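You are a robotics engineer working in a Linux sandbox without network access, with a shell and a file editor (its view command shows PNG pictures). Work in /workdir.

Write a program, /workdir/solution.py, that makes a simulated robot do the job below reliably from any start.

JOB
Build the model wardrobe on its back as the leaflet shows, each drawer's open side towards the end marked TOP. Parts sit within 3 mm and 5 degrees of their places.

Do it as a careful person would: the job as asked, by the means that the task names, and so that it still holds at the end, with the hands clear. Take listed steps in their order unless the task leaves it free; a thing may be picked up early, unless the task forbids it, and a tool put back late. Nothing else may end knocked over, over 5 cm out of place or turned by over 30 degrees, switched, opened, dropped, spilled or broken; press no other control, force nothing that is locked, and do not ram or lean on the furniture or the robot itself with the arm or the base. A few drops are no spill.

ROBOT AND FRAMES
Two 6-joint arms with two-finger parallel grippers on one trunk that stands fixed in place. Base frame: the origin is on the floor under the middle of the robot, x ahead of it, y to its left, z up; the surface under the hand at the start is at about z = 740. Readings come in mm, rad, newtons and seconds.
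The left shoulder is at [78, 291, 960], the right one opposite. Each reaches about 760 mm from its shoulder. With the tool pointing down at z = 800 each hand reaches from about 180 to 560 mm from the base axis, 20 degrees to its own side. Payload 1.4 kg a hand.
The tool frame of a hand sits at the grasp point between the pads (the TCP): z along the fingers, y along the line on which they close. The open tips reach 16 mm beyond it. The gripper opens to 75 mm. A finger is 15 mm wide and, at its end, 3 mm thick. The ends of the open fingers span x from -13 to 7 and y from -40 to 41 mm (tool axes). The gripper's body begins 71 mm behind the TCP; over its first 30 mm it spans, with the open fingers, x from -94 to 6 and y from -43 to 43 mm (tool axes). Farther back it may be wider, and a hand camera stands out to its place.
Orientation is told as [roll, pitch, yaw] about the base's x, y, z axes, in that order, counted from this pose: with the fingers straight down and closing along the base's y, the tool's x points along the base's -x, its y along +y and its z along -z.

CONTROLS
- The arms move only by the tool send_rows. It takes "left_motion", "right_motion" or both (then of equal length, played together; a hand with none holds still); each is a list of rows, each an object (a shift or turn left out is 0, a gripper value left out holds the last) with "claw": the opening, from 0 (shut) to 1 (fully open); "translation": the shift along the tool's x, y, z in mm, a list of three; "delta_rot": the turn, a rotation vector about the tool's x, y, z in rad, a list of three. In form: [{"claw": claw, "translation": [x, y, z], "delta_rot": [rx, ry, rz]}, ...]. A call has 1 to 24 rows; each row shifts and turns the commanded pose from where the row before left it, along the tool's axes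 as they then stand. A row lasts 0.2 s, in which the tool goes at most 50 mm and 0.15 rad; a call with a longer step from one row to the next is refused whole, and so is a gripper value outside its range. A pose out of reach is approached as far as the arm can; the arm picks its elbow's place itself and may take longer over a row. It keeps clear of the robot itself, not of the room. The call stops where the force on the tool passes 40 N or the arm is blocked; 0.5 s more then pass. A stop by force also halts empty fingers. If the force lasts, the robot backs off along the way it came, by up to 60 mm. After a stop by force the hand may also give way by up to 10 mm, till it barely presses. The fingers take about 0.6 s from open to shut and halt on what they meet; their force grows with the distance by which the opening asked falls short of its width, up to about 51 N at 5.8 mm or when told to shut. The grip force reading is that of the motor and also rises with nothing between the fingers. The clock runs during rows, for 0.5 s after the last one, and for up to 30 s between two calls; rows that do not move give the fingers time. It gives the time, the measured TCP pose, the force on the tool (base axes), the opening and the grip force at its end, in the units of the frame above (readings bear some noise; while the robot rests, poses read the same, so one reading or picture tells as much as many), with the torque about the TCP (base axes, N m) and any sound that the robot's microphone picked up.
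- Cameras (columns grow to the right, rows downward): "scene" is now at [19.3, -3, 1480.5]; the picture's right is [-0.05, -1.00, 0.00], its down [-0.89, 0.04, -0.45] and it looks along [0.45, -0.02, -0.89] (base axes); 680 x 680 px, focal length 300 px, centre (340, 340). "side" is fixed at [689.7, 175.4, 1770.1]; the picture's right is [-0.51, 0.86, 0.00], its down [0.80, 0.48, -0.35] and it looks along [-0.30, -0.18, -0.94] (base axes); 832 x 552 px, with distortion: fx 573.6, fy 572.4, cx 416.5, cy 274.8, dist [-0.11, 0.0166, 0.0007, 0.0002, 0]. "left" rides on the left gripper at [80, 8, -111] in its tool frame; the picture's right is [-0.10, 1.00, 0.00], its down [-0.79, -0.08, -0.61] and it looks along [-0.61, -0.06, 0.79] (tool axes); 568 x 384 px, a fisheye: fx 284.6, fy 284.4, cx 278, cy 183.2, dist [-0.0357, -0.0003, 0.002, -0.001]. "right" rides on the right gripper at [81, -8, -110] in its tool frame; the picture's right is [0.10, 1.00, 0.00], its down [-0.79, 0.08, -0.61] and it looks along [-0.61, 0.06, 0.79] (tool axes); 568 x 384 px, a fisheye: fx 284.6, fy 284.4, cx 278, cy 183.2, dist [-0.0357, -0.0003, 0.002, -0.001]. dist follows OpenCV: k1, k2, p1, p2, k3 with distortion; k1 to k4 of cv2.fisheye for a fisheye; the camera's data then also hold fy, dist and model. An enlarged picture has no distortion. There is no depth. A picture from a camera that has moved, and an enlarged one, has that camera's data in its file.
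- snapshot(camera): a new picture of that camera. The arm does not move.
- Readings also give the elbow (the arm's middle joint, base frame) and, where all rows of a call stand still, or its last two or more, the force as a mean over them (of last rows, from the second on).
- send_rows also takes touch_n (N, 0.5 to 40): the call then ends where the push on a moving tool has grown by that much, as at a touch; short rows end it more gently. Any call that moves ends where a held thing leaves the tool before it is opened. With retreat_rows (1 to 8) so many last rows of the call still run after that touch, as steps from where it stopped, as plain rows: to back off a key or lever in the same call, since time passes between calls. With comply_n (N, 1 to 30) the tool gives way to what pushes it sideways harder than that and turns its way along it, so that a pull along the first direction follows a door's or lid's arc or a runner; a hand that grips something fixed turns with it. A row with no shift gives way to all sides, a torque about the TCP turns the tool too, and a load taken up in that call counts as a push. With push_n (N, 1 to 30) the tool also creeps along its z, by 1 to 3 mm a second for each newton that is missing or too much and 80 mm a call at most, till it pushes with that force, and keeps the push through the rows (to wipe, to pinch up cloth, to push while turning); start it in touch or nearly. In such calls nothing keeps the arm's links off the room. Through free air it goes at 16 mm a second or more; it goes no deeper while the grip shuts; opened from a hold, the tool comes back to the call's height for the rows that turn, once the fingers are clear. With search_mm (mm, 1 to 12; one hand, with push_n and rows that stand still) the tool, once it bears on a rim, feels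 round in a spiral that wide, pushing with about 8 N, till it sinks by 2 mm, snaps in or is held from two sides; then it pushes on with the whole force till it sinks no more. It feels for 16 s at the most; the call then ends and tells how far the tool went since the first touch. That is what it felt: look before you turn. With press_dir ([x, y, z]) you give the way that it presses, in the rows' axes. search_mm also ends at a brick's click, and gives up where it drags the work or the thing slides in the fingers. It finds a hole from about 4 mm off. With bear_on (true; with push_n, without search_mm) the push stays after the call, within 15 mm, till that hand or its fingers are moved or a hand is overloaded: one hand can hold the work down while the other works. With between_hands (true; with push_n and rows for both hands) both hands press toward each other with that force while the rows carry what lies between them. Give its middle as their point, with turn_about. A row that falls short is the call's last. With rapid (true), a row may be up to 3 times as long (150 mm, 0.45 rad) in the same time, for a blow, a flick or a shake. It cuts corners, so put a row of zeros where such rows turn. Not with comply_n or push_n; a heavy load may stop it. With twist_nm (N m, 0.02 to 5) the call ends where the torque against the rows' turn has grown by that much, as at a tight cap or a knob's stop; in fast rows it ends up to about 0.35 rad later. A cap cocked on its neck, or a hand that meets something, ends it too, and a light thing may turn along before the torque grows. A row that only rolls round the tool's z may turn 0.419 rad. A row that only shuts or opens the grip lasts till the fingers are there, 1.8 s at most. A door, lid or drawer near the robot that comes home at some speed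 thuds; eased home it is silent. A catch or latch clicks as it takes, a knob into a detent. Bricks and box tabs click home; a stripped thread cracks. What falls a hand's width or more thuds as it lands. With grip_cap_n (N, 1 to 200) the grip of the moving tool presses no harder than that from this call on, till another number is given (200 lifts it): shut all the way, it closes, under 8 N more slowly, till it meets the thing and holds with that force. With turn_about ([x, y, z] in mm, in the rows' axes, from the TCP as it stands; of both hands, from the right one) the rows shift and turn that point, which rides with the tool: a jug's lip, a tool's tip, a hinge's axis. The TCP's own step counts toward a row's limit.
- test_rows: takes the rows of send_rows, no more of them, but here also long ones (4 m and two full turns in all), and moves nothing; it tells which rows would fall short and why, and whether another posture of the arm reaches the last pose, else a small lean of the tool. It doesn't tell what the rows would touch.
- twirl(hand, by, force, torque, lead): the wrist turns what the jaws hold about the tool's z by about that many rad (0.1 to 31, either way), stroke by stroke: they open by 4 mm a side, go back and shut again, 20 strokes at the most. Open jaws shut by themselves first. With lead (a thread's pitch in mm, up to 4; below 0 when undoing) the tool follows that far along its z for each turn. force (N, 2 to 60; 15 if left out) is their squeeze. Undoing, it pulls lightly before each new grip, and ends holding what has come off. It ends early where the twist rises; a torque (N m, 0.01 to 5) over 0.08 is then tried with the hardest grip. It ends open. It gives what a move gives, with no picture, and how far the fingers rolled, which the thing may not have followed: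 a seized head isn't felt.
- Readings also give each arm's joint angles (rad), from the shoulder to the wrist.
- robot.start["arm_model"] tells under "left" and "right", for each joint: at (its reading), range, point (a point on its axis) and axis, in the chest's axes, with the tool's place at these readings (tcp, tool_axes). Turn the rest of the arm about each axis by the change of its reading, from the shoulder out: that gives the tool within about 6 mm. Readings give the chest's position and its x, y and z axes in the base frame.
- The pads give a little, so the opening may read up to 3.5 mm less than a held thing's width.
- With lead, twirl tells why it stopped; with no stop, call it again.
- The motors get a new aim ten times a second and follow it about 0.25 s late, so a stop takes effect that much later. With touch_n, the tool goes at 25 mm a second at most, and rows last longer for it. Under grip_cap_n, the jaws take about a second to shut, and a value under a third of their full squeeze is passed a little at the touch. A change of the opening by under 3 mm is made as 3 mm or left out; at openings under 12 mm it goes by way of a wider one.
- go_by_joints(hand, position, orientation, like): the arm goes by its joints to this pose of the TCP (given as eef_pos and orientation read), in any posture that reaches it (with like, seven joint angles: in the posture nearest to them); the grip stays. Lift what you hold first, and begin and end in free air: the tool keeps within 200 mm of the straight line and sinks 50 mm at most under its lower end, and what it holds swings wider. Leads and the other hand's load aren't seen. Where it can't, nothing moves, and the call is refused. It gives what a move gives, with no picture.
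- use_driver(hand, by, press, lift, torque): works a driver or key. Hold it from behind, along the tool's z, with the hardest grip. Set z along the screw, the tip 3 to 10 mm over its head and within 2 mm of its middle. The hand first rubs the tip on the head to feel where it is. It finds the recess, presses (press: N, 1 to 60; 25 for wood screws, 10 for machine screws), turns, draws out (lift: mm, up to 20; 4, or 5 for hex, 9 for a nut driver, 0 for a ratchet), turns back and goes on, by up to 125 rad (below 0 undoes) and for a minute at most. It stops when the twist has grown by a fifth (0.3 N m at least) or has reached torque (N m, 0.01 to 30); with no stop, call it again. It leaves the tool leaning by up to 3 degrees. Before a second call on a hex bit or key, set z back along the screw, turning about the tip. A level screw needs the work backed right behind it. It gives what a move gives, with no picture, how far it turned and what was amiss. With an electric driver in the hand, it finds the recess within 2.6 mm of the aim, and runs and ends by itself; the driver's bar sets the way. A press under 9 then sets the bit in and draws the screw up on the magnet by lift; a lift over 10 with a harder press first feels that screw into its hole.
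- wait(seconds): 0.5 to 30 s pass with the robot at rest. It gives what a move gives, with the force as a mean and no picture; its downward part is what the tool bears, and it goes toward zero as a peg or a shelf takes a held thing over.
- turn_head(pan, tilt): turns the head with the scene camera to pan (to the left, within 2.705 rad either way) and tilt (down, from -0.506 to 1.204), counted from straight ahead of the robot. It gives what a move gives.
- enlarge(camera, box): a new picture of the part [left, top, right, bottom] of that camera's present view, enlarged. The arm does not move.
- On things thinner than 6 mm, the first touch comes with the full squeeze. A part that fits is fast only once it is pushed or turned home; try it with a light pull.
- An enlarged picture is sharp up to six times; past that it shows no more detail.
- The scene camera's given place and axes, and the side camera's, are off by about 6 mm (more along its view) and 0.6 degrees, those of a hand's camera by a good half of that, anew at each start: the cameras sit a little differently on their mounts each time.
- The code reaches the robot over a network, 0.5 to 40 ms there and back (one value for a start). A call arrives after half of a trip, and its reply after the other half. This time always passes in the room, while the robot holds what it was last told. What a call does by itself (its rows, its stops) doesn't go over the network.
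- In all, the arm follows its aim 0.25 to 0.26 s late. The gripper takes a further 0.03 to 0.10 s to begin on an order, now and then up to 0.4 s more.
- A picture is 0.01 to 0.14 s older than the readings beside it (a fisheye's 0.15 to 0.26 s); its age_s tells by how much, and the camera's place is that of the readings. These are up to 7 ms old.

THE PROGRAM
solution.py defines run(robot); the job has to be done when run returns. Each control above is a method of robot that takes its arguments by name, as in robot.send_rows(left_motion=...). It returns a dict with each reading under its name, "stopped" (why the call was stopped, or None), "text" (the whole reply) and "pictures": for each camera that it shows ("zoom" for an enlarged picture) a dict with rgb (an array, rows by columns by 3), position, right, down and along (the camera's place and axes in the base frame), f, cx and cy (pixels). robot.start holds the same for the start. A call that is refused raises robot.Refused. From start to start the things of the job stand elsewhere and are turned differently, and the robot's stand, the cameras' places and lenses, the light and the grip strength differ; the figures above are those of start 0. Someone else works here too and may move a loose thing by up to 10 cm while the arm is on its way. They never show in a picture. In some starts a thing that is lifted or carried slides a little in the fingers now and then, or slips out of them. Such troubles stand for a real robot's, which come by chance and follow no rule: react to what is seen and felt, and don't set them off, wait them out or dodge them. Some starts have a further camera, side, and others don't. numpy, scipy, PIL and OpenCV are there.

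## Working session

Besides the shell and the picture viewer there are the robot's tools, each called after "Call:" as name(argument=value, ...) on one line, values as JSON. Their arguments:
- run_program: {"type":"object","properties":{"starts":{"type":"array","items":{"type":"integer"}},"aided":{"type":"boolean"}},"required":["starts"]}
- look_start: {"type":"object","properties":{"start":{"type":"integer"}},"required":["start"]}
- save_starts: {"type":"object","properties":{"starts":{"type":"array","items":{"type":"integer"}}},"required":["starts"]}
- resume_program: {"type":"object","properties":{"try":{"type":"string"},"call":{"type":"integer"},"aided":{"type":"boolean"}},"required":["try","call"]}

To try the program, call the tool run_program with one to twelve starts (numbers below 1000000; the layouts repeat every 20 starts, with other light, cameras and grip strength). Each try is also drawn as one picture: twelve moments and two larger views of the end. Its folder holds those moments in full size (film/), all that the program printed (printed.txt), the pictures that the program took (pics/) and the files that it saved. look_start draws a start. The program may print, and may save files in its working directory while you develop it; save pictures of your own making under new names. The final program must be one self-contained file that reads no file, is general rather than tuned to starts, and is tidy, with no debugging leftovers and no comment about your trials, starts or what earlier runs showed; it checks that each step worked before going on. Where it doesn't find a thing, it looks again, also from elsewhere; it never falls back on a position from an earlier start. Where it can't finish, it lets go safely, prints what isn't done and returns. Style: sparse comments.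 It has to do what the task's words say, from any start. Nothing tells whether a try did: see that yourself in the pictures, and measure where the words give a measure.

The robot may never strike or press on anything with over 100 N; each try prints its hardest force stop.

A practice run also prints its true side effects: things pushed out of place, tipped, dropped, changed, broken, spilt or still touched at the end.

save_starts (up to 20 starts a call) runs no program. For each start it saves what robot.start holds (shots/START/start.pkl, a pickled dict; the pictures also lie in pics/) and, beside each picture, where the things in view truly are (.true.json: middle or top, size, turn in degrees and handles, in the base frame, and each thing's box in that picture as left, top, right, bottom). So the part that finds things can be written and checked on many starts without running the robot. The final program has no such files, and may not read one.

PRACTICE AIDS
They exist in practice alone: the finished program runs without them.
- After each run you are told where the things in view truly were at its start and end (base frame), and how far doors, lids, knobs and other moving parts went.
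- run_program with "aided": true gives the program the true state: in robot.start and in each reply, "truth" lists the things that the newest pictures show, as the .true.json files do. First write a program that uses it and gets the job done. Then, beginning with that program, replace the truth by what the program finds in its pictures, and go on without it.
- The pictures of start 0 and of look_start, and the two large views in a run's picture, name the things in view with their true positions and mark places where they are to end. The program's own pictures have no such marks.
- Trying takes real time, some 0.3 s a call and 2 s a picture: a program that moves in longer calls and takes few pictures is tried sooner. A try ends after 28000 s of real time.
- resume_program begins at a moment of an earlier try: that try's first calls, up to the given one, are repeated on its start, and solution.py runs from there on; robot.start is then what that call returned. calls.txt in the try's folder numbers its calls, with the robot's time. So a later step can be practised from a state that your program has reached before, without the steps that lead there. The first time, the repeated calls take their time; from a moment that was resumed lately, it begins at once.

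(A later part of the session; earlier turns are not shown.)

```bash
cd /workdir; cat src/a_*.py src/b_*.py
```

```text
import collections
import functools
import itertools

import cv2
import numpy as np
from scipy import ndimage
from scipy.spatial import cKDTree
from scipy.spatial.transform import Rotation

DEG = np.pi / 180
UP = np.array([0.0, 0.0, 1.0])


# ---------------------------------------------------------------- poses

def pose(t=(0, 0, 0), r=(0, 0, 0)):
    T = np.eye(4)
    T[:3, :3] = cv2.Rodrigues(np.array(r, float))[0]
    T[:3, 3] = t
    return T


def flat(x, y, z, yaw=0.0):
    return pose((x, y, z), (0, 0, yaw))


def inv(T):
    S = np.eye(4)
    S[:3, :3] = T[:3, :3].T
    S[:3, 3] = -T[:3, :3].T @ T[:3, 3]
    return S


def apply(T, P):
    return np.asarray(P, float) @ T[:3, :3].T + T[:3, 3]


def rotvec(R):
    return Rotation.from_matrix(R[:3, :3]).as_rotvec()


def twist(T):
    return np.r_[T[:3, 3], rotvec(T)]


def heading(T):
    return np.arctan2(T[1, 0], T[0, 0])


def wrap(a):
    return (a + np.pi) % (2 * np.pi) - np.pi


def shifted(T, d):
    S = T.copy()
    S[:3, 3] += d
    return S


def offset(A, B):
    """The shift and the turn, in base axes, that take pose A to pose B."""
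    return np.r_[B[:3, 3] - A[:3, 3], rotvec(B[:3, :3] @ A[:3, :3].T)]


def moved(T, d):
    S = pose(T[:3, 3] + d[:3], d[3:])
    S[:3, :3] = S[:3, :3] @ T[:3, :3]
    return S


def blend(A, B, s):
    T = A @ pose(r=rotvec(inv(A) @ B) * s)
    T[:3, 3] = A[:3, 3] + s * (B[:3, 3] - A[:3, 3])
    return T


def sigma(t, r):
    """Six standard deviations from millimetres and degrees."""
    return np.r_[np.broadcast_to(t, 3), np.broadcast_to(r, 3) * DEG].astype(float)


# ---------------------------------------------------------------- shapes

def box(x0, x1, y0, y1, z0, z1):
    return np.sort([[x0, y0, z0], [x1, y1, z1]], axis=0).astype(float)


def runs_of(flags):
    step = np.diff(np.r_[0, flags.astype(int), 0])
    return zip(np.flatnonzero(step > 0), np.flatnonzero(step < 0))


class Shape:
    """Boxes less holes, with the edges that a camera can see on them."""

    def __init__(self, solids, holes=(), drawn=True):
        self.boxes = np.array(solids)
        self.hull = np.array([self.boxes[:, 0].min(0), self.boxes[:, 1].max(0)])
        self.edges = np.zeros((0, 2, 3))
        self.sharp = np.zeros(0, bool)
        if drawn:
            self.carve(list(solids), list(holes))

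    def carve(self, solids, holes):
        corners = np.clip(np.concatenate(solids + holes), *self.hull)
        grid = [np.unique(corners[:, a].round(3)) for a in range(3)]
        mid = np.stack(np.meshgrid(*[(g[1:] + g[:-1]) / 2 for g in grid], indexing="ij"), -1)
        full = np.zeros(mid.shape[:3], bool)
        for k, b in enumerate(solids + holes):
            full[((mid > b[0]) & (mid < b[1])).all(-1)] = k < len(solids)
        edges, sharp = [], []
        for a in range(3):
            b, c = [k for k in range(3) if k != a]
            cells = np.pad(np.moveaxis(full, a, 2), ((1, 1), (1, 1), (0, 0))).astype(int)
            count = cells[1:, 1:] + cells[1:, :-1] + cells[:-1, 1:] + cells[:-1, :-1]
            for j, k, n in itertools.product(range(len(grid[b])), range(len(grid[c])), (1, 3)):
                for span in runs_of(count[j, k] == n):
                    e = np.zeros((2, 3))
                    e[:, a], e[:, b], e[:, c] = grid[a][list(span)], grid[b][j], grid[c][k]
                    edges.append(e)
                    sharp.append(n == 1)
        self.edges, self.sharp = np.array(edges), np.array(sharp)
        boxes, left = [], full.copy()
        while left.any():
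            lo = np.argwhere(left)[0]
            hi = lo + 1
            for a in range(3):
                while hi[a] < full.shape[a] and full[tuple(map(slice, lo, hi + np.eye(3, dtype=int)[a]))].all():
                    hi[a] += 1
            left[tuple(map(slice, lo, hi))] = False
            boxes.append([[grid[a][i[a]] for a in range(3)] for i in (lo, hi)])
        self.boxes = np.array(boxes)

    def outline(self, eye):
        return self.edges, self.sharp


class Rod(Shape):
    """A round bar along x whose lowest line lies at z = 0."""

    def __init__(self, length, radius):
        core = 0.68 * radius
        super().__init__([box(0.4 - length / 2, length / 2 - 0.4, -core, core, radius - core, radius + core)], drawn=False)
        self.hull = box(-length / 2, length / 2, -radius, radius, 0, 2 * radius)
        self.half, self.radius = length / 2, radius

    def outline(self, eye):
        facing = np.arctan2(eye[2] - self.radius, eye[1])

        def point(x, angle):
            return [x, self.radius * np.cos(facing + angle), self.radius * (1 + np.sin(facing + angle))]

        rim = np.arccos(self.radius / np.hypot(eye[1], eye[2] - self.radius))
        edges = [[point(-self.half, a), point(self.half, a)] for a in (-rim, rim)]
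        for x in (-self.half, self.half):
            for a in (0, np.pi) if eye[0] / x > 1 else (0,):
                edges.append([point(x, a - 0.45), point(x, a + 0.45)])
        return np.array(edges), np.ones(len(edges), bool)


class Lines(Shape):
    """Edges that hide nothing."""

    def __init__(self, edges):
        self.edges, self.sharp = np.array(edges, float), np.ones(len(edges), bool)
        self.hull, self.boxes = np.zeros((2, 3)), np.zeros((0, 2, 3))


class Frame:
    """A pose that hangs on a parent frame; with a shape it is a body."""

    def __init__(self, local, parent=None, shape=None, name=""):
        self.local, self.parent, self.shape, self.name = local, parent, shape, name

    @property
    def world(self):
        return self.local if self.parent is None else self.parent.world @ self.local

    def chain(self):
        return [self] + (self.parent.chain() if self.parent else [])

    def put(self, world):
        self.local = world if self.parent is None else inv(self.parent.world) @ world

    def hang_on(self, parent):
        world = self.world
        self.parent = parent
        self.put(world)


def crosses(boxes, origin, rays):
    """Which segments from origin along rays pass through which boxes."""
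    slope = (1 / np.where(np.abs(rays) < 1e-6, 1e-6, rays)).astype(np.float32)
    near, far = np.float32(0), np.float32(1)
    for a in range(3):
        t0 = np.outer(slope[:, a], np.float32(boxes[:, 0, a] - origin[a]))
        t1 = np.outer(slope[:, a], np.float32(boxes[:, 1, a] - origin[a]))
        near = np.maximum(near, np.minimum(t0, t1))
        far = np.minimum(far, np.maximum(t0, t1))
    return near < far


def hidden(eye, points, bodies):
    rays = points - eye
    rays = rays * (1 - 0.35 / np.linalg.norm(rays, axis=1))[:, None]
    out = np.zeros(len(points), bool)
    for body in bodies:
        back = inv(body.world)
        origin, local = apply(back, eye), rays @ back[:3, :3].T
        near = np.flatnonzero(crosses(body.shape.hull[None], origin, local)[:, 0] & ~out)
        if len(near):
            apart = ((origin < body.shape.boxes[:, 0]) | (origin > body.shape.boxes[:, 1])).any(1)
            out[near] = crosses(body.shape.boxes[apart], origin, local[near]).any(1)
    return out


def skin(boxes, pitch):
    """Points about pitch apart on the faces of boxes."""
    points = []
    for lo, hi in boxes:
        grid = np.stack(np.meshgrid(*[np.linspace(a, b, int((b - a) / pitch) + 2) for a, b in zip(lo, hi)]), -1)
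        points.append(grid[((grid == lo) | (grid == hi)).any(-1)])
    return np.concatenate(points)


def box_distance(points, boxes):
    out = np.maximum(boxes[None, :, 0] - points[:, None], points[:, None] - boxes[None, :, 1])
    return (np.linalg.norm(np.maximum(out, 0), axis=2) + np.minimum(out.max(2), 0)).min(1)


def clearance(points, margins, bodies, limit=10.0):
    """How far the points stay from the bodies beyond their margins, up to limit."""
    for body in bodies:
        local = apply(inv(body.world), points)
        near = box_distance(local, body.shape.hull[None]) - margins < limit
        if near.any():
            limit = min(limit, (box_distance(local[near], body.shape.boxes) - margins[near]).min())
    return limit


# ---------------------------------------------------------------- fitting models to pictures

def camera_pose(picture):
    T = np.eye(4)
    T[:3, :3] = Rotation.from_matrix(np.array([picture[k] for k in ("right", "down", "along")]).T).as_matrix()
    T[:3, 3] = picture["position"]
    return T


VIVID = np.float32(np.eye(3) + 0.9 * np.outer([1, -1, 0], [1, -1, 0]))


class View:
    """An undistorted picture, with reds set off from greens, and the frame of the camera that took it."""

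    def __init__(self, picture, frame):
        self.picture, self.frame, self.f = picture, frame, picture["f"]
        self.centre = np.array([picture["cx"], picture["cy"]]) - 0.5
        self.rgb = cv2.GaussianBlur(cv2.transform(picture["rgb"].astype(np.float32), VIVID), (0, 0), 0.6)
        self.size = np.array(self.rgb.shape[1::-1])

    def project(self, points):
        P = apply(inv(self.frame.world), points)
        return self.centre + self.f * P[..., :2] / np.maximum(P[..., 2:], 1.0)

    def inside(self, uv, margin=4):
        return ((uv > margin) & (uv < self.size - 1 - margin)).all(-1)

    def colours(self, uv):
        uv = np.asarray(uv, np.float32)
        pairs = uv.reshape(-1, 2)
        pad = np.pad(pairs, ((0, -len(pairs) % 256), (0, 0))).reshape(-1, 256, 2)
        out = cv2.remap(self.rgb, pad, None, cv2.INTER_LINEAR, borderMode=cv2.BORDER_REPLICATE)
        return out.reshape(-1, 3)[:len(pairs)].reshape(uv.shape[:-1] + (3,))

    def halved(self):
        small = cv2.resize(self.picture["rgb"], None, fx=0.5, fy=0.5, interpolation=cv2.INTER_AREA)
        cx, cy = (self.centre + 0.5) / 2
        return View({"rgb": small, "f": self.f / 2, "cx": cx, "cy": cy}, self.frame)

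    def covered(self, bodies):
        mask = np.zeros(self.rgb.shape[:2], np.uint8)
        for body in bodies:
            for b in body.shape.boxes:
                corners = apply(body.world, list(itertools.product(*(b + [[-2.5], [2.5]]).T)))
                cv2.fillConvexPoly(mask, cv2.convexHull(np.clip(self.project(corners), -1e4, 1e4).astype(np.int32)), 1)
        return mask > 0


class Probes:
    """Points on the visible edges of some bodies, with the picture's contrast across each."""

    def __init__(self, view, wanted, bodies, reach):
        self.view, self.reach = view, int(reach)
        self.scatter(wanted, bodies)
        if len(self.local):
            self.scan()

    def scatter(self, wanted, bodies):
        view, eye = self.view, self.view.frame.world[:3, 3]
        rows = [np.zeros((0, 12))]
        for k, body in enumerate(bodies):
            T = body.world
            edges, sharp = body.shape.outline(apply(inv(T), eye))
            if not len(edges):
                continue
            ends = view.project(apply(T, edges))
            seen = (ends.max(1) > 0).all(1) & (ends.min(1) < view.size).all(1)
            count = np.clip(np.linalg.norm(ends[:, 1] - ends[:, 0], axis=1) / 4, 1, 300).astype(int) * seen
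            edge = np.repeat(np.arange(len(edges)), count)
            index = np.arange(len(edge)) - np.repeat(np.cumsum(count) - count, count)
            along = edges[edge, 1] - edges[edge, 0]
            local = edges[edge, 0] + along * ((index + 0.5) / count[edge])[:, None]
            use = (body in wanted) & sharp[edge] & ((index % 2 == 0) | (count[edge] < 12))
            along = along / np.linalg.norm(along, axis=1)[:, None]
            rows.append(np.c_[local, apply(T, local), along @ T[:3, :3].T, np.full(len(edge), k), edge + 1000 * k, use])
        rows = np.concatenate(rows)
        rows = rows[view.inside(view.project(rows[:, 3:6]))]
        rows = rows[~hidden(eye, rows[:, 3:6], bodies)]
        uv = view.project(rows[:, 3:6])
        tangent = view.project(rows[:, 3:6] + 0.2 * rows[:, 6:9]) - uv
        tangent /= np.linalg.norm(tangent, axis=1)[:, None] + 1e-9
        normal = tangent[:, ::-1] * [-1, 1]
        keep = rows[:, 11] > 0
        pairs = cKDTree(uv).query_pairs(3.8, output_type="ndarray")
        for i, j in (pairs.T, pairs.T[::-1]):
            apart = np.abs(((uv[j] - uv[i]) * normal[i]).sum(1))
            keep[i[(rows[i, 10] != rows[j, 10]) & (apart > 0.5) & (np.abs((normal[i] * normal[j]).sum(1)) > 0.7)]] = False
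        rows, self.uv, self.normal, self.tangent = rows[keep], uv[keep], normal[keep], tangent[keep]
        self.local, self.edge = rows[:, :3], rows[:, 10].astype(int)
        self.members = {bodies[int(k)]: np.flatnonzero(rows[:, 9] == k) for k in np.unique(rows[:, 9])}

    def scan(self):
        steps = np.arange(-self.reach - 2, self.reach + 3)
        line = self.uv[:, None] + steps[:, None] * self.normal[:, None]
        rgb = sum(self.view.colours(line + s * self.tangent[:, None]) for s in (-2.0, -0.7, 0.7, 2.0)) / 4
        slope = np.linalg.norm(rgb[:, 2:] - rgb[:, :-2], axis=2)
        left, mid, right = slope[:, :-2], slope[:, 1:-1], slope[:, 2:]
        contrast = mid / (rgb[:, 2:-2].mean(2) + 40)
        peak = (mid >= left) & (mid > right) & (contrast > 0.03)
        self.peak = steps[2:-2] + np.clip(0.5 * (left - right) / np.minimum(left - 2 * mid + right, -1e-6), -0.5, 0.5)
        self.strength = peak * np.minimum((contrast - 0.02) / 0.1, 1.0)
        _, group, size = np.unique(self.edge, return_inverse=True, return_counts=True)
        self.crowd = size[group]

    def linearise(self, frames):
        """How far each probe now lies across its edge from where it was scanned, and the slopes of that."""
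        points = np.zeros_like(self.local)
        for body, rows in self.members.items():
            points[rows] = apply(body.world, self.local[rows])
        T = self.view.frame.world
        P = apply(inv(T), points)
        shift = ((self.view.project(points) - self.uv) * self.normal).sum(1)
        pull = np.c_[self.normal, -(self.normal * P[:, :2]).sum(1) / P[:, 2]] * (self.view.f / P[:, 2:]) @ T[:3, :3].T
        J = np.zeros((len(points), 6 * len(frames)))
        for k, frame in enumerate(frames):
            sign = np.full(len(points), -float(frame in self.view.frame.chain()))
            for body, rows in self.members.items():
                sign[rows] += frame in body.chain()
            if sign.any():
                W = frame.world
                g = pull @ W[:3, :3] * sign[:, None]
                J[:, 6 * k:6 * k + 6] = np.c_[g, np.cross(apply(inv(W), points), g)]
        return shift, J

    def match(self, shift, width):
        miss = self.peak - shift[:, None]
        worth = self.strength * np.exp(-0.5 * (miss / width) ** 2)
        best = worth.argmax(1)
        rows = np.arange(len(best))
        return miss[rows, best], worth[rows, best]


def nudge(frames, step):
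    for k, frame in enumerate(frames):
        frame.local = frame.local @ pose(step[6 * k:6 * k + 3], step[6 * k + 3:6 * k + 6])


def search(views, wanted, bodies, spread, rng, reach=40):
    """Move the frames of spread, within about twice their deviations, to where the edges agree best."""
    frames, scale = list(spread), np.concatenate(list(spread.values()))
    slopes, tables = [], []
    for view in views:
        probes = Probes(view, wanted, bodies, reach)
        if len(probes.local):
            J = probes.linearise(frames)[1] * scale
            rows = np.flatnonzero(np.abs(J).max(1) > 0)
            rows = rng.permutation(rows)[:400]
            slopes.append(J[rows])
            tables.append(probes.strength[rows] / np.sqrt(1 + probes.crowd[rows, None] / 12))
    if sum(map(len, slopes)) < 8:
        return
    J, table = np.float32(np.concatenate(slopes)), np.float32(np.concatenate(tables))
    total = table.max(1).sum() + 1e-6
    table = np.pad(table, ((0, 0), (1, 1)))
    base = np.arange(len(table)) * table.shape[1]
    swing = np.sqrt((J ** 2).sum(1).mean())
    values, axes = np.linalg.eigh(J.T @ J / len(J))
    crowd = np.r_[np.zeros((1, len(scale))), rng.normal(size=(2500, len(scale)))]
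    for width in np.geomspace(np.clip(swing / 2.5, 1.5, 7), 1.0, 7):
        soft = np.zeros_like(table)
        for shift in range(-int(2.5 * width), int(2.5 * width) + 1):
            soft = np.maximum(soft, ndimage.shift(table, (0, shift), order=0) * np.exp(-0.5 * (shift / width) ** 2))
        soft[:, [0, -1]] = 0
        cells = np.clip(np.float32(crowd) @ J.T + (reach + 1.5), 0, table.shape[1] - 1).astype(int)
        score = soft.ravel()[cells + base].sum(1) / total - 0.002 * (crowd ** 2).sum(1)
        best = crowd[np.argsort(-score)[:60]]
        jump = axes * np.minimum(0.6, 0.7 * width / np.sqrt(np.maximum(values, 1e-9) * np.sum(values > width ** 2 / 4) + 1e-9))
        crowd = np.r_[best, np.repeat(best, 16, 0) + rng.normal(size=(960, len(scale))) @ jump.T]
    nudge(frames, best[0] * scale)


class Fit:
    """Least squares on the edges, each frame of spread tied to its prior pose."""

    def __init__(self, views, wanted, bodies, spread, prior=None, widths=((3.0, 2.0, 1.4), (1.2, 0.8, 0.7))):
        self.frames = frames = list(spread)
        prior = {f: f.local.copy() for f in frames} | (prior or {})
        tie = 1 / np.concatenate(list(spread.values())) ** 2
        for stage in widths:
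            self.probes = [p for p in (Probes(v, wanted, bodies, 3 * stage[0] + 2) for v in views) if len(p.local)]
            for width in np.repeat(stage, 2):
                H = np.diag(tie)
                g = -tie * np.concatenate([twist(inv(prior[f]) @ f.local) for f in frames])
                for probes in self.probes:
                    shift, J = probes.linearise(frames)
                    miss, worth = probes.match(shift, width)
                    weight = worth / (0.3 ** 2 + probes.crowd * 0.15 ** 2)
                    H += J.T @ (J * weight[:, None])
                    g += J.T @ (weight * miss)
                nudge(frames, np.linalg.solve(H, g))
        self.cov = np.linalg.inv(H)
        self.tally = {}
        for probes in self.probes:
            miss, worth = probes.match(probes.linearise([])[0], 1.0)
            for body, rows in probes.members.items():
                self.tally[probes.view, body] = np.array([((np.abs(miss[rows]) < 1) & (worth[rows] > 0.1)).sum(), len(rows)])

    def count(self, body=None, view=None):
        return sum((n for (v, b), n in self.tally.items() if body in (None, b) and view in (None, v)), np.zeros(2))

    def tried(self, body):
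        return self.count(body)[1]

    def support(self, body=None, view=None):
        """The share of probes that found their edge, and how many did."""
        found, tried = self.count(body, view)
        return found / max(tried, 1), found

    def worth(self):
        found, tried = self.count()
        return 2 * found - tried

    def deviation(self, frame):
        k = 6 * self.frames.index(frame)
        return np.sqrt(np.diag(self.cov)[k:k + 6])


class Survey:
    """Pictures laid onto level planes over a region, to find things of known outline beside the known ones."""

    def __init__(self, views, region, known, cell):
        self.views, self.origin, self.cell = views, np.array(region[::2], float), cell
        self.masks = [view.covered(known) for view in views]
        steps = [np.arange(lo + cell / 4, hi, cell / 2) for lo, hi in (region[:2], region[2:])]
        self.grid = np.stack(np.meshgrid(*[s[:len(s) // 2 * 2] for s in steps], indexing="ij"), -1)
        self.cells = np.array(self.grid.shape[:2]) // 2

    def plane(self, z):
        """Edge strength at height z, by the cosine and sine of twice the edge's direction."""
        points = np.dstack([self.grid, np.full(self.grid.shape[:2], z)])
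        rgb = np.zeros(points.shape, np.float32)
        seen, free = np.zeros((2,) + points.shape[:2], bool)
        for view, mask in zip(self.views, self.masks):
            uv = view.project(points)
            fresh = view.inside(uv) & ~seen
            if fresh.any():
                rgb[fresh] = view.colours(uv[fresh])
                free[fresh] = ~mask[tuple(uv[fresh].astype(int).T[::-1])]
                seen |= fresh
        gx, gy = (cv2.Sobel(rgb, -1, *d, scale=1 / 8) for d in ((0, 1), (1, 0)))
        power = (gx * gx + gy * gy).sum(2) + 1e-6
        weight = np.clip(np.sqrt(power) / (rgb.mean(2) + 40) / 0.04 - 0.2, 0, 1) / power * free
        field = np.dstack([(gy * gy - gx * gx).sum(2) * weight, -2 * (gx * gy).sum(2) * weight])
        return cv2.GaussianBlur(cv2.resize(field, self.cells[::-1], interpolation=cv2.INTER_AREA), (0, 0), 0.6)

    @staticmethod
    def template(bodies):
        """Points and directions of the level edges that show from above, height by height."""
        rows = []
        for body in bodies:
            edges, sharp = body.shape.outline(apply(inv(body.world), 1e5 * UP))
            for a, b in apply(body.world, edges[sharp]):
                if abs(a[2] - b[2]) < 1:
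                    s = np.arange(0.75, np.linalg.norm(b - a), 1.5)[:, None] / np.linalg.norm(b - a)
                    rows.append(np.c_[a + s * (b - a), np.full(len(s), np.arctan2(*(b - a)[1::-1]))])
        rows = np.concatenate(rows)
        for body, rise in itertools.product(bodies, (1.0, 5.0, 20.0)):
            rows = rows[box_distance(apply(inv(body.world), rows[:, :3] + rise * UP), body.shape.boxes) > 0.1]
        levels, level = np.unique(rows[:, 2].round(), return_inverse=True)
        return [(z, rows[level == k]) for k, z in enumerate(levels) if (level == k).mean() > 0.1]

    def spot(self, root, bodies, count, yaws):
        """The likeliest poses of root, on which the bodies hang, at its present height and tilt."""
        kept = root.local
        root.local = lying = moved(kept, -np.r_[kept[:2, 3], 0, 0, 0, heading(kept)])
        levels = self.template(bodies)
        root.local = kept
        radius = max(np.linalg.norm(rows[:, :2], axis=1).max() for _, rows in levels)
        size = [cv2.getOptimalDFTSize(int(n + radius / self.cell)) for n in self.cells]
        spectra = [cv2.dft(np.pad(self.plane(z), [(0, s - n) for s, n in zip(size, self.cells)] + [(0, 0)]))
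                   for z, _ in levels]
        found = []
        for yaw in np.arange(*yaws, min(1.7 * self.cell / radius, 0.1)):
            total = 0
            for spectrum, (_, rows) in zip(spectra, levels):
                cells = np.round(apply(flat(0, 0, 0, yaw), rows[:, :3])[:, :2] / self.cell).astype(int) % size
                kernel = np.zeros_like(spectrum)
                np.add.at(kernel, tuple(cells.T), np.c_[np.cos(2 * (rows[:, 3] + yaw)), np.sin(2 * (rows[:, 3] + yaw))])
                total = total + cv2.mulSpectrums(spectrum, cv2.dft(kernel), 0, conjB=True)
            score = cv2.idft(total)[:self.cells[0], :self.cells[1], 0].copy()
            peaks = np.argwhere((score == cv2.dilate(score, np.ones((7, 7)))) & (score > 0.3 * score.max()))
            for cell in peaks[np.argsort(-score[tuple(peaks.T)])[:count]]:
                found.append((score[tuple(cell)], *(self.origin + (cell + 0.5) * self.cell), yaw))
        best = []
        for _, x, y, yaw in sorted(found, reverse=True):
            if len(best) < count and all(np.hypot(x - a, y - b) > 8 or abs(wrap(yaw - c)) > 0.3 for a, b, c in best):
                best.append((x, y, yaw))
        return [flat(x, y, 0, yaw) @ lying for x, y, yaw in best]
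```

```bash
cd /workdir; cat src/c_*.py src/d_*.py src/e_*.py
```

```text
# ---------------------------------------------------------------- the kit

TABLE = 740.0
BED, DECK, RIM, SHELF_HEIGHT = 8.0, 14.5, 75.9, 52.6
THICK, THIN, PLAY, SLOT = 8.85, 5.7, 1.05, 3.0
SIDE_Y, END_X, DIVIDER_Y = 107.63, 114.68, -22.0
LONG_X, SHORT_X, RAIL_X, RAIL_Z = (-70.1, 75.1), (-69.05, -25.05, 19.05, 65.1), 43.1, 44.0


def slotted(length, slots):
    holes = [box(x - (w + PLAY) / 2, x + (w + PLAY) / 2, s * (THICK / 2 - SLOT), s * THICK, z - BED, RIM)
             for x, w, s, z in slots]
    return Shape([box(-length / 2, length / 2, -THICK / 2, THICK / 2, 0, RIM - BED)], holes)


def shelf(length):
    return Shape([box(-length / 2, length / 2, -THIN / 2, THIN / 2, 0, SHELF_HEIGHT)])


def hanging_slots(side):
    return [(x, THIN, side, DECK) for x in LONG_X] + [(RAIL_X, 8.0, side, RAIL_Z)]


def drawer_slots(side):
    return [(x, THIN, side, DECK) for x in SHORT_X]


def end_slots(side):
    return [(x, THICK, side, 0) for x in (-END_X, END_X)]


def rack(gaps):
    solids = [box(-108, 108, -77, 77, 0, 7.5)] + [box(s * 51.4, s * 94.9, -77, 77, 7.5, 21.1) for s in (-1, 1)]
    return Shape(solids, [box(-200, 200, y - w / 2 - 0.6, y + w / 2 + 0.6, 7.5, 99) for y, w in gaps])


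GROOVE = 5.05
SHAPES = {
    "back": Shape([box(-132, 132, -119, 119, 0, DECK)],
                  [box(-125.8, 125.8, y - GROOVE, y + GROOVE, BED, 99) for y in (-SIDE_Y, SIDE_Y)]
                  + [box(x - GROOVE, x + GROOVE, -SIDE_Y, SIDE_Y, BED, 99) for x in (-END_X, END_X)]
                  + [box(-END_X, END_X, DIVIDER_Y - GROOVE, DIVIDER_Y + GROOVE, BED, 99)]),
    "hanging side": slotted(250, end_slots(-1) + hanging_slots(-1)),
    "drawer side": slotted(250, end_slots(1) + drawer_slots(1)),
    "floor": slotted(211.5, [(DIVIDER_Y, THICK, -1, 0)]),
    "roof": slotted(211.5, [(DIVIDER_Y, THICK, 1, 0)]),
    "divider": slotted(225.4, hanging_slots(1) + drawer_slots(-1)),
    "rail": Rod(125.6, 4.0),
    "long shelf": shelf(125.6),
    "short shelf": shelf(81.5),
    "drawer": Shape([box(-37.55, 37.55, -18.25, 18.25, 0, 58.2), box(-15.9, 15.9, -3.75, 3.75, 58.2, 72.2)],
                    [box(-33.8, 33.8, -15.0, 99, 3, 52.6)]),
    "door": Shape([box(-109.65, 109.65, -29.75, 29.75, 0, 3.8), box(-26, 26, -18.65, -11.15, 3.8, 17.8)]),
    "left rack": rack([(-60, THICK), (-20, THICK), (20, THICK), (60, THIN)]),
    "right rack": rack([(60, THICK), (20, THICK), (-20, THIN), (-60, THIN)]),
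    "stand": Shape([box(-45, 45, -12, 12, 0, 5.4)] + [box(s * 33.2, s * 43, -12, 12, 5.4, 23.7) for s in (-1, 1)],
                   [box(-99, 99, -5, 5, 18, 99)]),
}

RACKED = {
    "left rack": [("hanging side", 0, -60, 8), ("floor", 0, -20, 8), ("roof", 0, 20, 8),
                  ("long shelf", -76, 60, 8), ("long shelf", 76, 60, 8)],
    "right rack": [("divider", 0, 60, 8), ("drawer side", 0, 20, 8)]
                  + [("short shelf", x, y, 8) for x in (-73, 73) for y in (-20, -60)],
    "stand": [("rail", 0, 0, 18)],
}
HANDLED = ("drawer", "door")
REVERSIBLE = ("rail", "long shelf", "short shelf")
BETWEEN = REVERSIBLE + ("drawer",)
SIDES = ("hanging side", "drawer side")
WALLS = SIDES + ("roof", "floor", "divider")

# The leaflet's steps. Places are in the back panel's frame, whose x points to the end marked TOP.
HANGING_Y, DRAWER_Y = (SIDE_Y + DIVIDER_Y) / 2, (DIVIDER_Y - SIDE_Y) / 2
ACROSS = 90 * DEG
STEPS = ([("hanging side", flat(0, SIDE_Y, BED)), ("drawer side", flat(0, -SIDE_Y, BED)),
          ("roof", flat(END_X, 0, BED, ACROSS)), ("floor", flat(-END_X, 0, BED, ACROSS)),
          ("divider", flat(0, DIVIDER_Y, BED)), ("rail", flat(RAIL_X, HANGING_Y, RAIL_Z, ACROSS))]
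         + [("long shelf", flat(x, HANGING_Y, DECK, ACROSS)) for x in LONG_X[::-1]]
         + [("short shelf", flat(x, DRAWER_Y, DECK, ACROSS)) for x in SHORT_X[::-1]]
         + [("drawer", flat(x, DRAWER_Y, DECK, -ACROSS)) for x in (-3.0, -47.05, -91.1)]
         + [("door", flat(0, HANGING_Y + s * 30.2, DECK + SHELF_HEIGHT, (1 - s) * ACROSS)) for s in (-1, 1)])


# ---------------------------------------------------------------- the robot's own shape

OPEN = 75.0
PLINTH = Shape([box(-100, 151, -470, 470, 700, 895)], drawn=False)
# Slices of a finger: from z, to z, farthest x, thickness.
FINGER = [(16, 6, -13, 5), (6, -4, -21, 7.5), (-4, -14, -30, 11), (-14, -24, -41, 15),
          (-24, -36, -56, 19), (-36, -48, -80, 23), (-48, -64, -95, 25)]
WRIST = [box(-95, 7, -42, 42, -85, -58), box(-73, -15, -29, 29, -190, -85),
         box(-15, 64, -8, 8, -124, -110), box(66, 100, -17, 17, -130, -98)]
LINKS = [(pose(), [box(-35, 299, -36, 36, -35, 35)]),
         (pose(r=(0, 0.24, 0)), [box(-30, 45, -37, 37, -30, 84), box(45, 200, -24, 24, 34, 84), box(200, 272, -30, 30, 30, 88)]),
         (pose(), [box(-30, 30, -30, 30, -100, 0), box(30, 65, -30, 30, -104, -44)])]
FINGERTIPS = Lines([np.array(edge) * [1, s, 1] for s in (-1, 1) for edge in (
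    [(7, 40, 16), (5.1, 46, -8.5)], [(5.1, 46, -8.5), (5, 53, -25)],
    [(7, 37.5, 16), (-4.5, 37.5, 15.9)], [(-4.5, 37.5, 15.9), (-33.2, 37.5, -20)])])


def fingers(gap):
    return [box(x, 7, s * gap / 2, s * (gap / 2 + t), z0, z1) for z0, z1, x, t in FINGER for s in (-1, 1)]


@functools.cache
def hand_shape(gap):
    return Shape([b + [[-1.5], [1.5]] for b in fingers(gap) + WRIST], drawn=False)


@functools.cache
def hand_skin(gap):
    """Points on the hand, and the room that each of them needs."""
    fine, coarse = skin(fingers(gap)[:8], 6), skin(fingers(gap)[8:] + [b + [[-6], [6]] for b in WRIST], 16)
    return np.r_[fine, coarse], np.r_[np.full(len(fine), 1.0), np.full(len(coarse), 8.0)]


# ---------------------------------------------------------------- arms

DOWN = np.diag([-1.0, 1.0, -1.0, 1.0])
JOINTS = [0, 1, 3, 4, 5, 6]


def tool_pose(reading, side):
    T = np.eye(4)
    T[:3, :3] = Rotation.from_euler("xyz", reading[side + "_orientation"]).as_matrix()
    T[:3, 3] = reading[side + "_eef_pos"]
    return T @ DOWN


class Linkage:
    """Closed-form kinematics. Its angles are: swing, shoulder, elbow, wrist pitch, wrist side and roll."""

    def __init__(self, start, side):
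        model = start["arm_model"][side]
        point = np.array(model["point"])[JOINTS] + start["chest position"]
        axis = np.array(model["axis"])[JOINTS]
        tool = np.eye(4)
        tool[:3, :3] = Rotation.from_matrix(np.array(model["tool_axes"]).T).as_matrix()
        tool[:3, 3] = np.array(model["tcp"]) + start["chest position"]
        wrist = point[5] + axis[5] * ((point[4] - point[5]) @ axis[5])
        self.base = np.r_[point[0, :2], point[1, 2]]
        self.step = np.linalg.norm(point[1] - self.base)
        self.upper, self.fore, self.drop = np.linalg.norm(np.diff([*point[1:4], wrist], axis=0), axis=1)
        self.wrist = apply(inv(tool), wrist)
        at = self.angles(tool)
        sign = np.sign(np.sum(self.jacobian(at)[3:].T * axis, axis=1))
        span = np.array(model["range"])[JOINTS] - np.array(model["at"])[JOINTS, None]
        self.limits = np.sort(at[:, None] + sign[:, None] * span, axis=1)
        self.limits[2, 0] = 0.0

    def angles(self, T):
        """The joint angles of a tool pose; an elbow angle below 0 tells how far it is out of reach."""
        w = T[:3, :3] @ self.wrist + T[:3, 3] - self.base
        swing = np.arctan2(w[1], w[0])
        c, s = np.cos(swing), np.sin(swing)
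        M = np.array([[c, s, 0], [-s, c, 0], [0, 0, 1]]) @ T[:3, :3] @ DOWN[:3, :3]
        pitch, side, roll = np.arctan2(M[0, 2], M[2, 2]), -np.arcsin(M[1, 2]), np.arctan2(M[1, 0], M[1, 1])
        r = np.hypot(w[0], w[1]) - self.step + self.drop * np.sin(pitch)
        h = w[2] + self.drop * np.cos(pitch)
        bend = (r * r + h * h - self.upper ** 2 - self.fore ** 2) / (2 * self.upper * self.fore)
        elbow = np.arccos(max(bend, -1)) if bend < 1 else 1 - bend
        shoulder = -np.arctan2(h, r) - np.arctan2(self.fore * np.sin(elbow), self.upper + self.fore * np.cos(elbow))
        return np.array([swing, shoulder, elbow, pitch - shoulder - elbow, side, roll])

    def frames(self, q):
        out = [flat(*self.base, q[0])]
        for reach, turn in (((self.step, 0, 0), (0, q[1], 0)), ((self.upper, 0, 0), (0, q[2], 0)),
                            ((self.fore, 0, 0), (0, q[3], 0)), ((0, 0, -self.drop), (q[4], 0, 0)),
                            ((0, 0, 0), (0, 0, q[5]))):
            out.append(out[-1] @ pose(reach, turn))
        return out + [out[-1] @ DOWN @ pose(-self.wrist)]

    def tool(self, q):
        return self.frames(q)[-1]

    def jacobian(self, q):
        *joints, tool = self.frames(q)
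        axes = np.array([F[:3, k] for F, k in zip(joints, (2, 1, 1, 1, 0, 2))])
        return np.r_[np.cross(axes, [tool[:3, 3] - F[:3, 3] for F in joints]).T, axes.T]

    def room(self, T):
        """How many radians the tightest joint has left at a pose."""
        q = self.angles(T)
        left = np.minimum(q - self.limits[:, 0], self.limits[:, 1] - q)
        left[2] -= 0.3
        return left.min()


class Trouble(Exception):
    """A step did not go as meant."""


class Drift:
    """Gaussian process for how the true tool pose departs from the motors' reading."""

    NOISE = np.diag(sigma(0.8, 0.17) ** 2)

    def __init__(self, linkage):
        self.linkage, self.marks, self.errors = linkage, [], []

    def describe(self, T):
        q = self.linkage.angles(T)
        J = self.linkage.jacobian(q)
        weight = T[:3, :3] @ [-35, 0, -110]
        levers = J[2] + np.cross(J[3:].T, weight)[:, 2]
        sag = -J * levers * [0, 1 / 400, 1 / 300, 1 / 100, 1 / 100, 1 / 100] * DEG
        world = np.eye(6)
        world[:3, 3:] = np.cross(np.eye(3), T[:3, 3] - [0, 0, 1480]).T
        tool = np.kron(np.eye(2), T[:3, :3])
        return q, J * 0.4 * DEG, np.c_[J * 1.3 * DEG, 1.5 * sag, world * sigma(6, 0.5), tool * sigma(1.5, 0.4)]

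    @staticmethod
    def kernel(marks, others):
        q, J, F = map(np.array, zip(*marks))
        p, K, G = map(np.array, zip(*others))
        near = np.exp(-0.5 * (((q[:, None] - p) / [0.6, 0.6, 0.6, 0.6, 0.6, 1.2]) ** 2).sum(2))
        return np.vstack(F) @ np.vstack(G).T + np.vstack(J) @ np.vstack(K).T * np.kron(near, np.ones((6, 6)))

    def learn(self, read, true):
        mark = self.describe(read)
        keep = [k for k, old in enumerate(self.marks) if np.abs(old[0] - mark[0]).max() > 0.12][-60:]
        self.marks = [self.marks[k] for k in keep] + [mark]
        self.errors = [self.errors[k] for k in keep] + [offset(read, true)]
        self.inverse = np.linalg.inv(self.kernel(self.marks, self.marks) + np.kron(np.eye(len(self.marks)), self.NOISE))

    def predict(self, read):
        """The expected error and its standard deviations."""
        mark = [self.describe(read)]
        mean, cov = np.zeros(6), self.kernel(mark, mark) + self.NOISE
        if self.marks:
            link = self.kernel(mark, self.marks)
            gain = link @ self.inverse
            mean, cov = gain @ np.concatenate(self.errors), cov - gain @ link.T
        return mean, np.sqrt(np.diag(cov))


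# How far each joint jumps when it breaks away from friction.
JUMP = np.array([1.0, 3, 5, 6, 3, 3]) * 1e-3


class Lag:
    """Kalman filter for how far each joint trails its command: a friction band and a sag."""

    NOISE = (np.array([1.2, 3.5, 5, 5, 2.5, 2.5]) * 1e-3) ** 2
    SPREAD = (np.array([(0.7, 1), (3, 4), (3.5, 6), (2, 5), (1.5, 3.5), (1.5, 1.5)]) * 1e-3) ** 2
    USUAL = np.array([(2.8, 0), (12.7, -1.5), (6, -2.5), (4, 0), (5.4, 0), (4.5, 0)]) * 1e-3

    def __init__(self):
        self.mean, self.cov = self.USUAL.copy(), self.SPREAD[:, None] * np.eye(2)

    def fade(self, step):
        keep = 0.995 * np.exp(-np.linalg.norm(step[1:5]))
        self.mean = self.USUAL + keep * (self.mean - self.USUAL)
        self.cov = keep ** 2 * self.cov + (1 - keep ** 2) * self.SPREAD[:, None] * np.eye(2)

    def learn(self, step, lag):
        for j in np.flatnonzero(np.abs(step) > 0.8 * JUMP + 0.8e-3):
            h = np.array([np.sign(step[j]), 1.0])
            gain = self.cov[j] @ h / (h @ self.cov[j] @ h + self.NOISE[j])
            self.mean[j] += gain * np.clip(lag[j] - h @ self.mean[j], -0.015, 0.015)
            self.cov[j] -= np.outer(gain, h @ self.cov[j])
        self.mean = np.clip(self.mean, [0, -0.015], [0.02, 0.015])

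    def lead(self, way):
        return self.mean[:, 0] * way + self.mean[:, 1]


def fewest_joints(slopes, miss):
    """The step that best takes out a miss, given that each joint that moves adds its own jump."""
    noise, best = (slopes ** 2).sum(0) * JUMP ** 2 / 2, None
    for use in np.array(list(itertools.product((0, 1), repeat=6)))[1:]:
        A = slopes * use
        step = np.linalg.solve(A.T @ A + np.eye(6) / 0.015 ** 2, A.T @ miss) * use
        cost = ((A @ step - miss) ** 2).sum() + noise @ use + step @ step / 0.015 ** 2
        if best is None or cost < best[0]:
            best = cost, step
    return np.clip(best[1], -0.03, 0.03)


class Arm:
    """One arm, moved by the poses that its tool is truly to take."""

    def __init__(self, robot, side):
        self.robot, self.side = robot, side
        self.linkage = linkage = Linkage(robot.start, side)
        self.drift, self.lag = Drift(linkage), Lag()
        self.command = tool_pose(robot.start, side)
        self.hand = Frame(self.command)
        self.eye = Frame(inv(self.command) @ camera_pose(robot.start["pictures"][side]), self.hand)
        self.links = [Frame(np.eye(4), shape=Shape(boxes, drawn=False)) for _, boxes in LINKS]
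        self.sighting = self.command, np.zeros(6)
        self.held, self.held_width, self.shut = None, 0.0, False
        self.calibrated = self.warm = False
        self.note(robot.start)

    def note(self, reply):
        self.read, self.gap = tool_pose(reply, self.side), reply[self.side + "_finger_gap"]
        self.force = np.array(reply[self.side + "_ft_force"])
        self.hand.local, self.hand.shape = self.truth(self.read), hand_shape(round(self.gap))
        for link, (bend, _), T in zip(self.links, LINKS, self.linkage.frames(self.linkage.angles(self.hand.local))[1:]):
            link.local = T @ bend

    def truth(self, read):
        where, rest = self.sighting
        away = np.linalg.norm(offset(where, read) / sigma(80, 30))
        return moved(read, self.drift.predict(read)[0] + rest * np.exp(-away ** 2))

    def motor(self, true):
        read = true
        for _ in range(3):
            read = moved(read, offset(self.truth(read), true))
        return read

    def sighted(self, learn):
        """Take the hand's present pose as seen by its camera."""
        if learn:
            self.drift.learn(self.read, self.hand.local)
        self.sighting = self.read, offset(self.read, self.hand.local) - self.drift.predict(self.read)[0]

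    def send(self, poses, gap=None, rest=2):
        rows, commands = [], [self.command]
        for T in poses:
            count = int(np.linalg.norm(offset(commands[-1], T).reshape(2, 3) / [[45], [0.13]], axis=1).max()) + 1
            for left in range(count, 0, -1):
                step = twist(inv(commands[-1]) @ blend(commands[-1], T, 1 / left))
                shift, turn = step[:3].round(1), step[3:].round(3)
                commands.append(commands[-1] @ pose(shift, turn))
                rows.append({"translation": shift.tolist(), "delta_rot": turn.tolist()})
        rows += [{"translation": [0, 0, 0]} for _ in range(rest)]
        if gap is not None:
            rows[0]["claw"], self.shut = gap / OPEN, gap == 0
        for k in range(0, len(rows), 24):
            try:
                reply = self.robot.send_rows(**{self.side + "_motion": rows[k:k + 24]})
            except self.robot.Refused as refusal:
                raise Trouble(f"the {self.side} arm's move was refused: {refusal}") from refusal
            self.note(reply)
            self.command = self.read if reply["stopped"] else commands[:k + 25][-1]
            if reply["stopped"]:
                raise Trouble(f"the {self.side} arm {reply['stopped']}")

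    def grasps(self):
        return self.gap > max(self.held_width - 4.5, 1.0)

    def grip(self, gap):
        self.send([], gap, rest=5)

    def led(self, T, lead):
        return moved(T, self.linkage.jacobian(self.linkage.angles(T)) @ lead)

    def drive(self, poses, free, rest=2):
        """Send poses and tell how far the joints went; in free air that shows how they trail."""
        before = self.linkage.angles(self.read)
        self.send(poses, rest=rest)
        if self.held and not self.grasps():
            raise Trouble(f"the {self.held.name} slipped from the fingers")
        after = self.linkage.angles(self.read)
        self.lag.fade(after - before)
        if free:
            self.lag.learn(after - before, self.linkage.angles(self.command) - after)
        return after - before

    def aim(self, true):
        """The reading for a true pose, and the lead with which friction leaves the joints there."""
        target = self.motor(true)
        if self.linkage.room(target) < -0.2:
            raise Trouble(f"the {self.side} arm can't reach that far")
        way = (self.linkage.angles(target) - self.linkage.angles(self.read)) / 1.2e-3
        return target, self.lag.lead(np.clip(way, -1, 1))

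    def line(self, true, pace=12.0, free=True):
        """Go straight to a pose, at about pace millimetres a row."""
        target, lead = self.aim(true)
        self.drive([self.led(T, lead) for T in straight(self.read, target, pace)], free)
        dev.moved(self, target)  # dev

    def slide(self, true, pace):
        """Go to a pose without easing the push on what the tool touches."""
        self.drive(straight(self.command, self.led(*self.aim(true)), pace), False)

    def trim(self, true, weigh, free=True, rounds=7):
        """Nudge a few joints at a time until the reading's errors, as weigh scales them, are under 1."""
        target, stuck = self.motor(true), np.zeros(6)
        for _ in range(rounds):
            miss = weigh @ offset(self.read, target)
            if np.abs(miss).max() < 1:
                break
            now, command = self.linkage.angles(self.read), self.linkage.angles(self.command)
            J = self.linkage.jacobian(now)
            step = fewest_joints(weigh @ J, miss)
            way = np.sign(step)
            lead = step + self.lag.lead(way)
            lead = np.where(way * stuck > 0, way * np.maximum(way * lead, way * (command - now) + 0.8 * JUMP), lead)
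            change = np.clip(now + lead - command, -0.05, 0.05) * (free | (way != 0))
            went = self.drive([moved(self.command, J @ change)], free, rest=1)
            stuck = way * (went * way < 0.8 * JUMP + 0.8e-3)
        dev.moved(self, target)  # dev

    def follow(self, path):
        first, last = offset(path[0], self.read), offset(path[-1], self.motor(path[-1]))
        poses = [moved(T, first + s * (last - first)) for T, s in zip(path, np.linspace(0, 1, len(path)))]
        self.drive(poses[1:], False, rest=3)

    def relax(self):
        self.send([self.led(self.read, self.lag.lead(0))])

    def view(self, wide=False):
        reply = self.robot.enlarge(camera=self.side, box=[70, 0, 490, 330] if wide else [110, 0, 450, 280])
        return View(reply["pictures"]["zoom"], self.eye)


def ease(count):
    s = np.arange(1, count + 1) / count
    return (s + s * s * (3 - 2 * s)) / 2


def straight(A, B, pace=22.0):
    return [blend(A, B, s) for s in ease(int(np.linalg.norm(offset(A, B) * np.repeat([1, 150], 3)) / pace) + 1)]


def within_reach(arm, T):
    """The pose, drawn toward the shoulder if it is too far out."""
    inward = (arm.linkage.base - T[:3, 3]) * [1, 1, 0]
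    nearer = (shifted(T, inward * s) for s in np.linspace(0, 0.4, 17))
    return next((S for S in nearer if arm.linkage.room(S) > 0.08), T)
```

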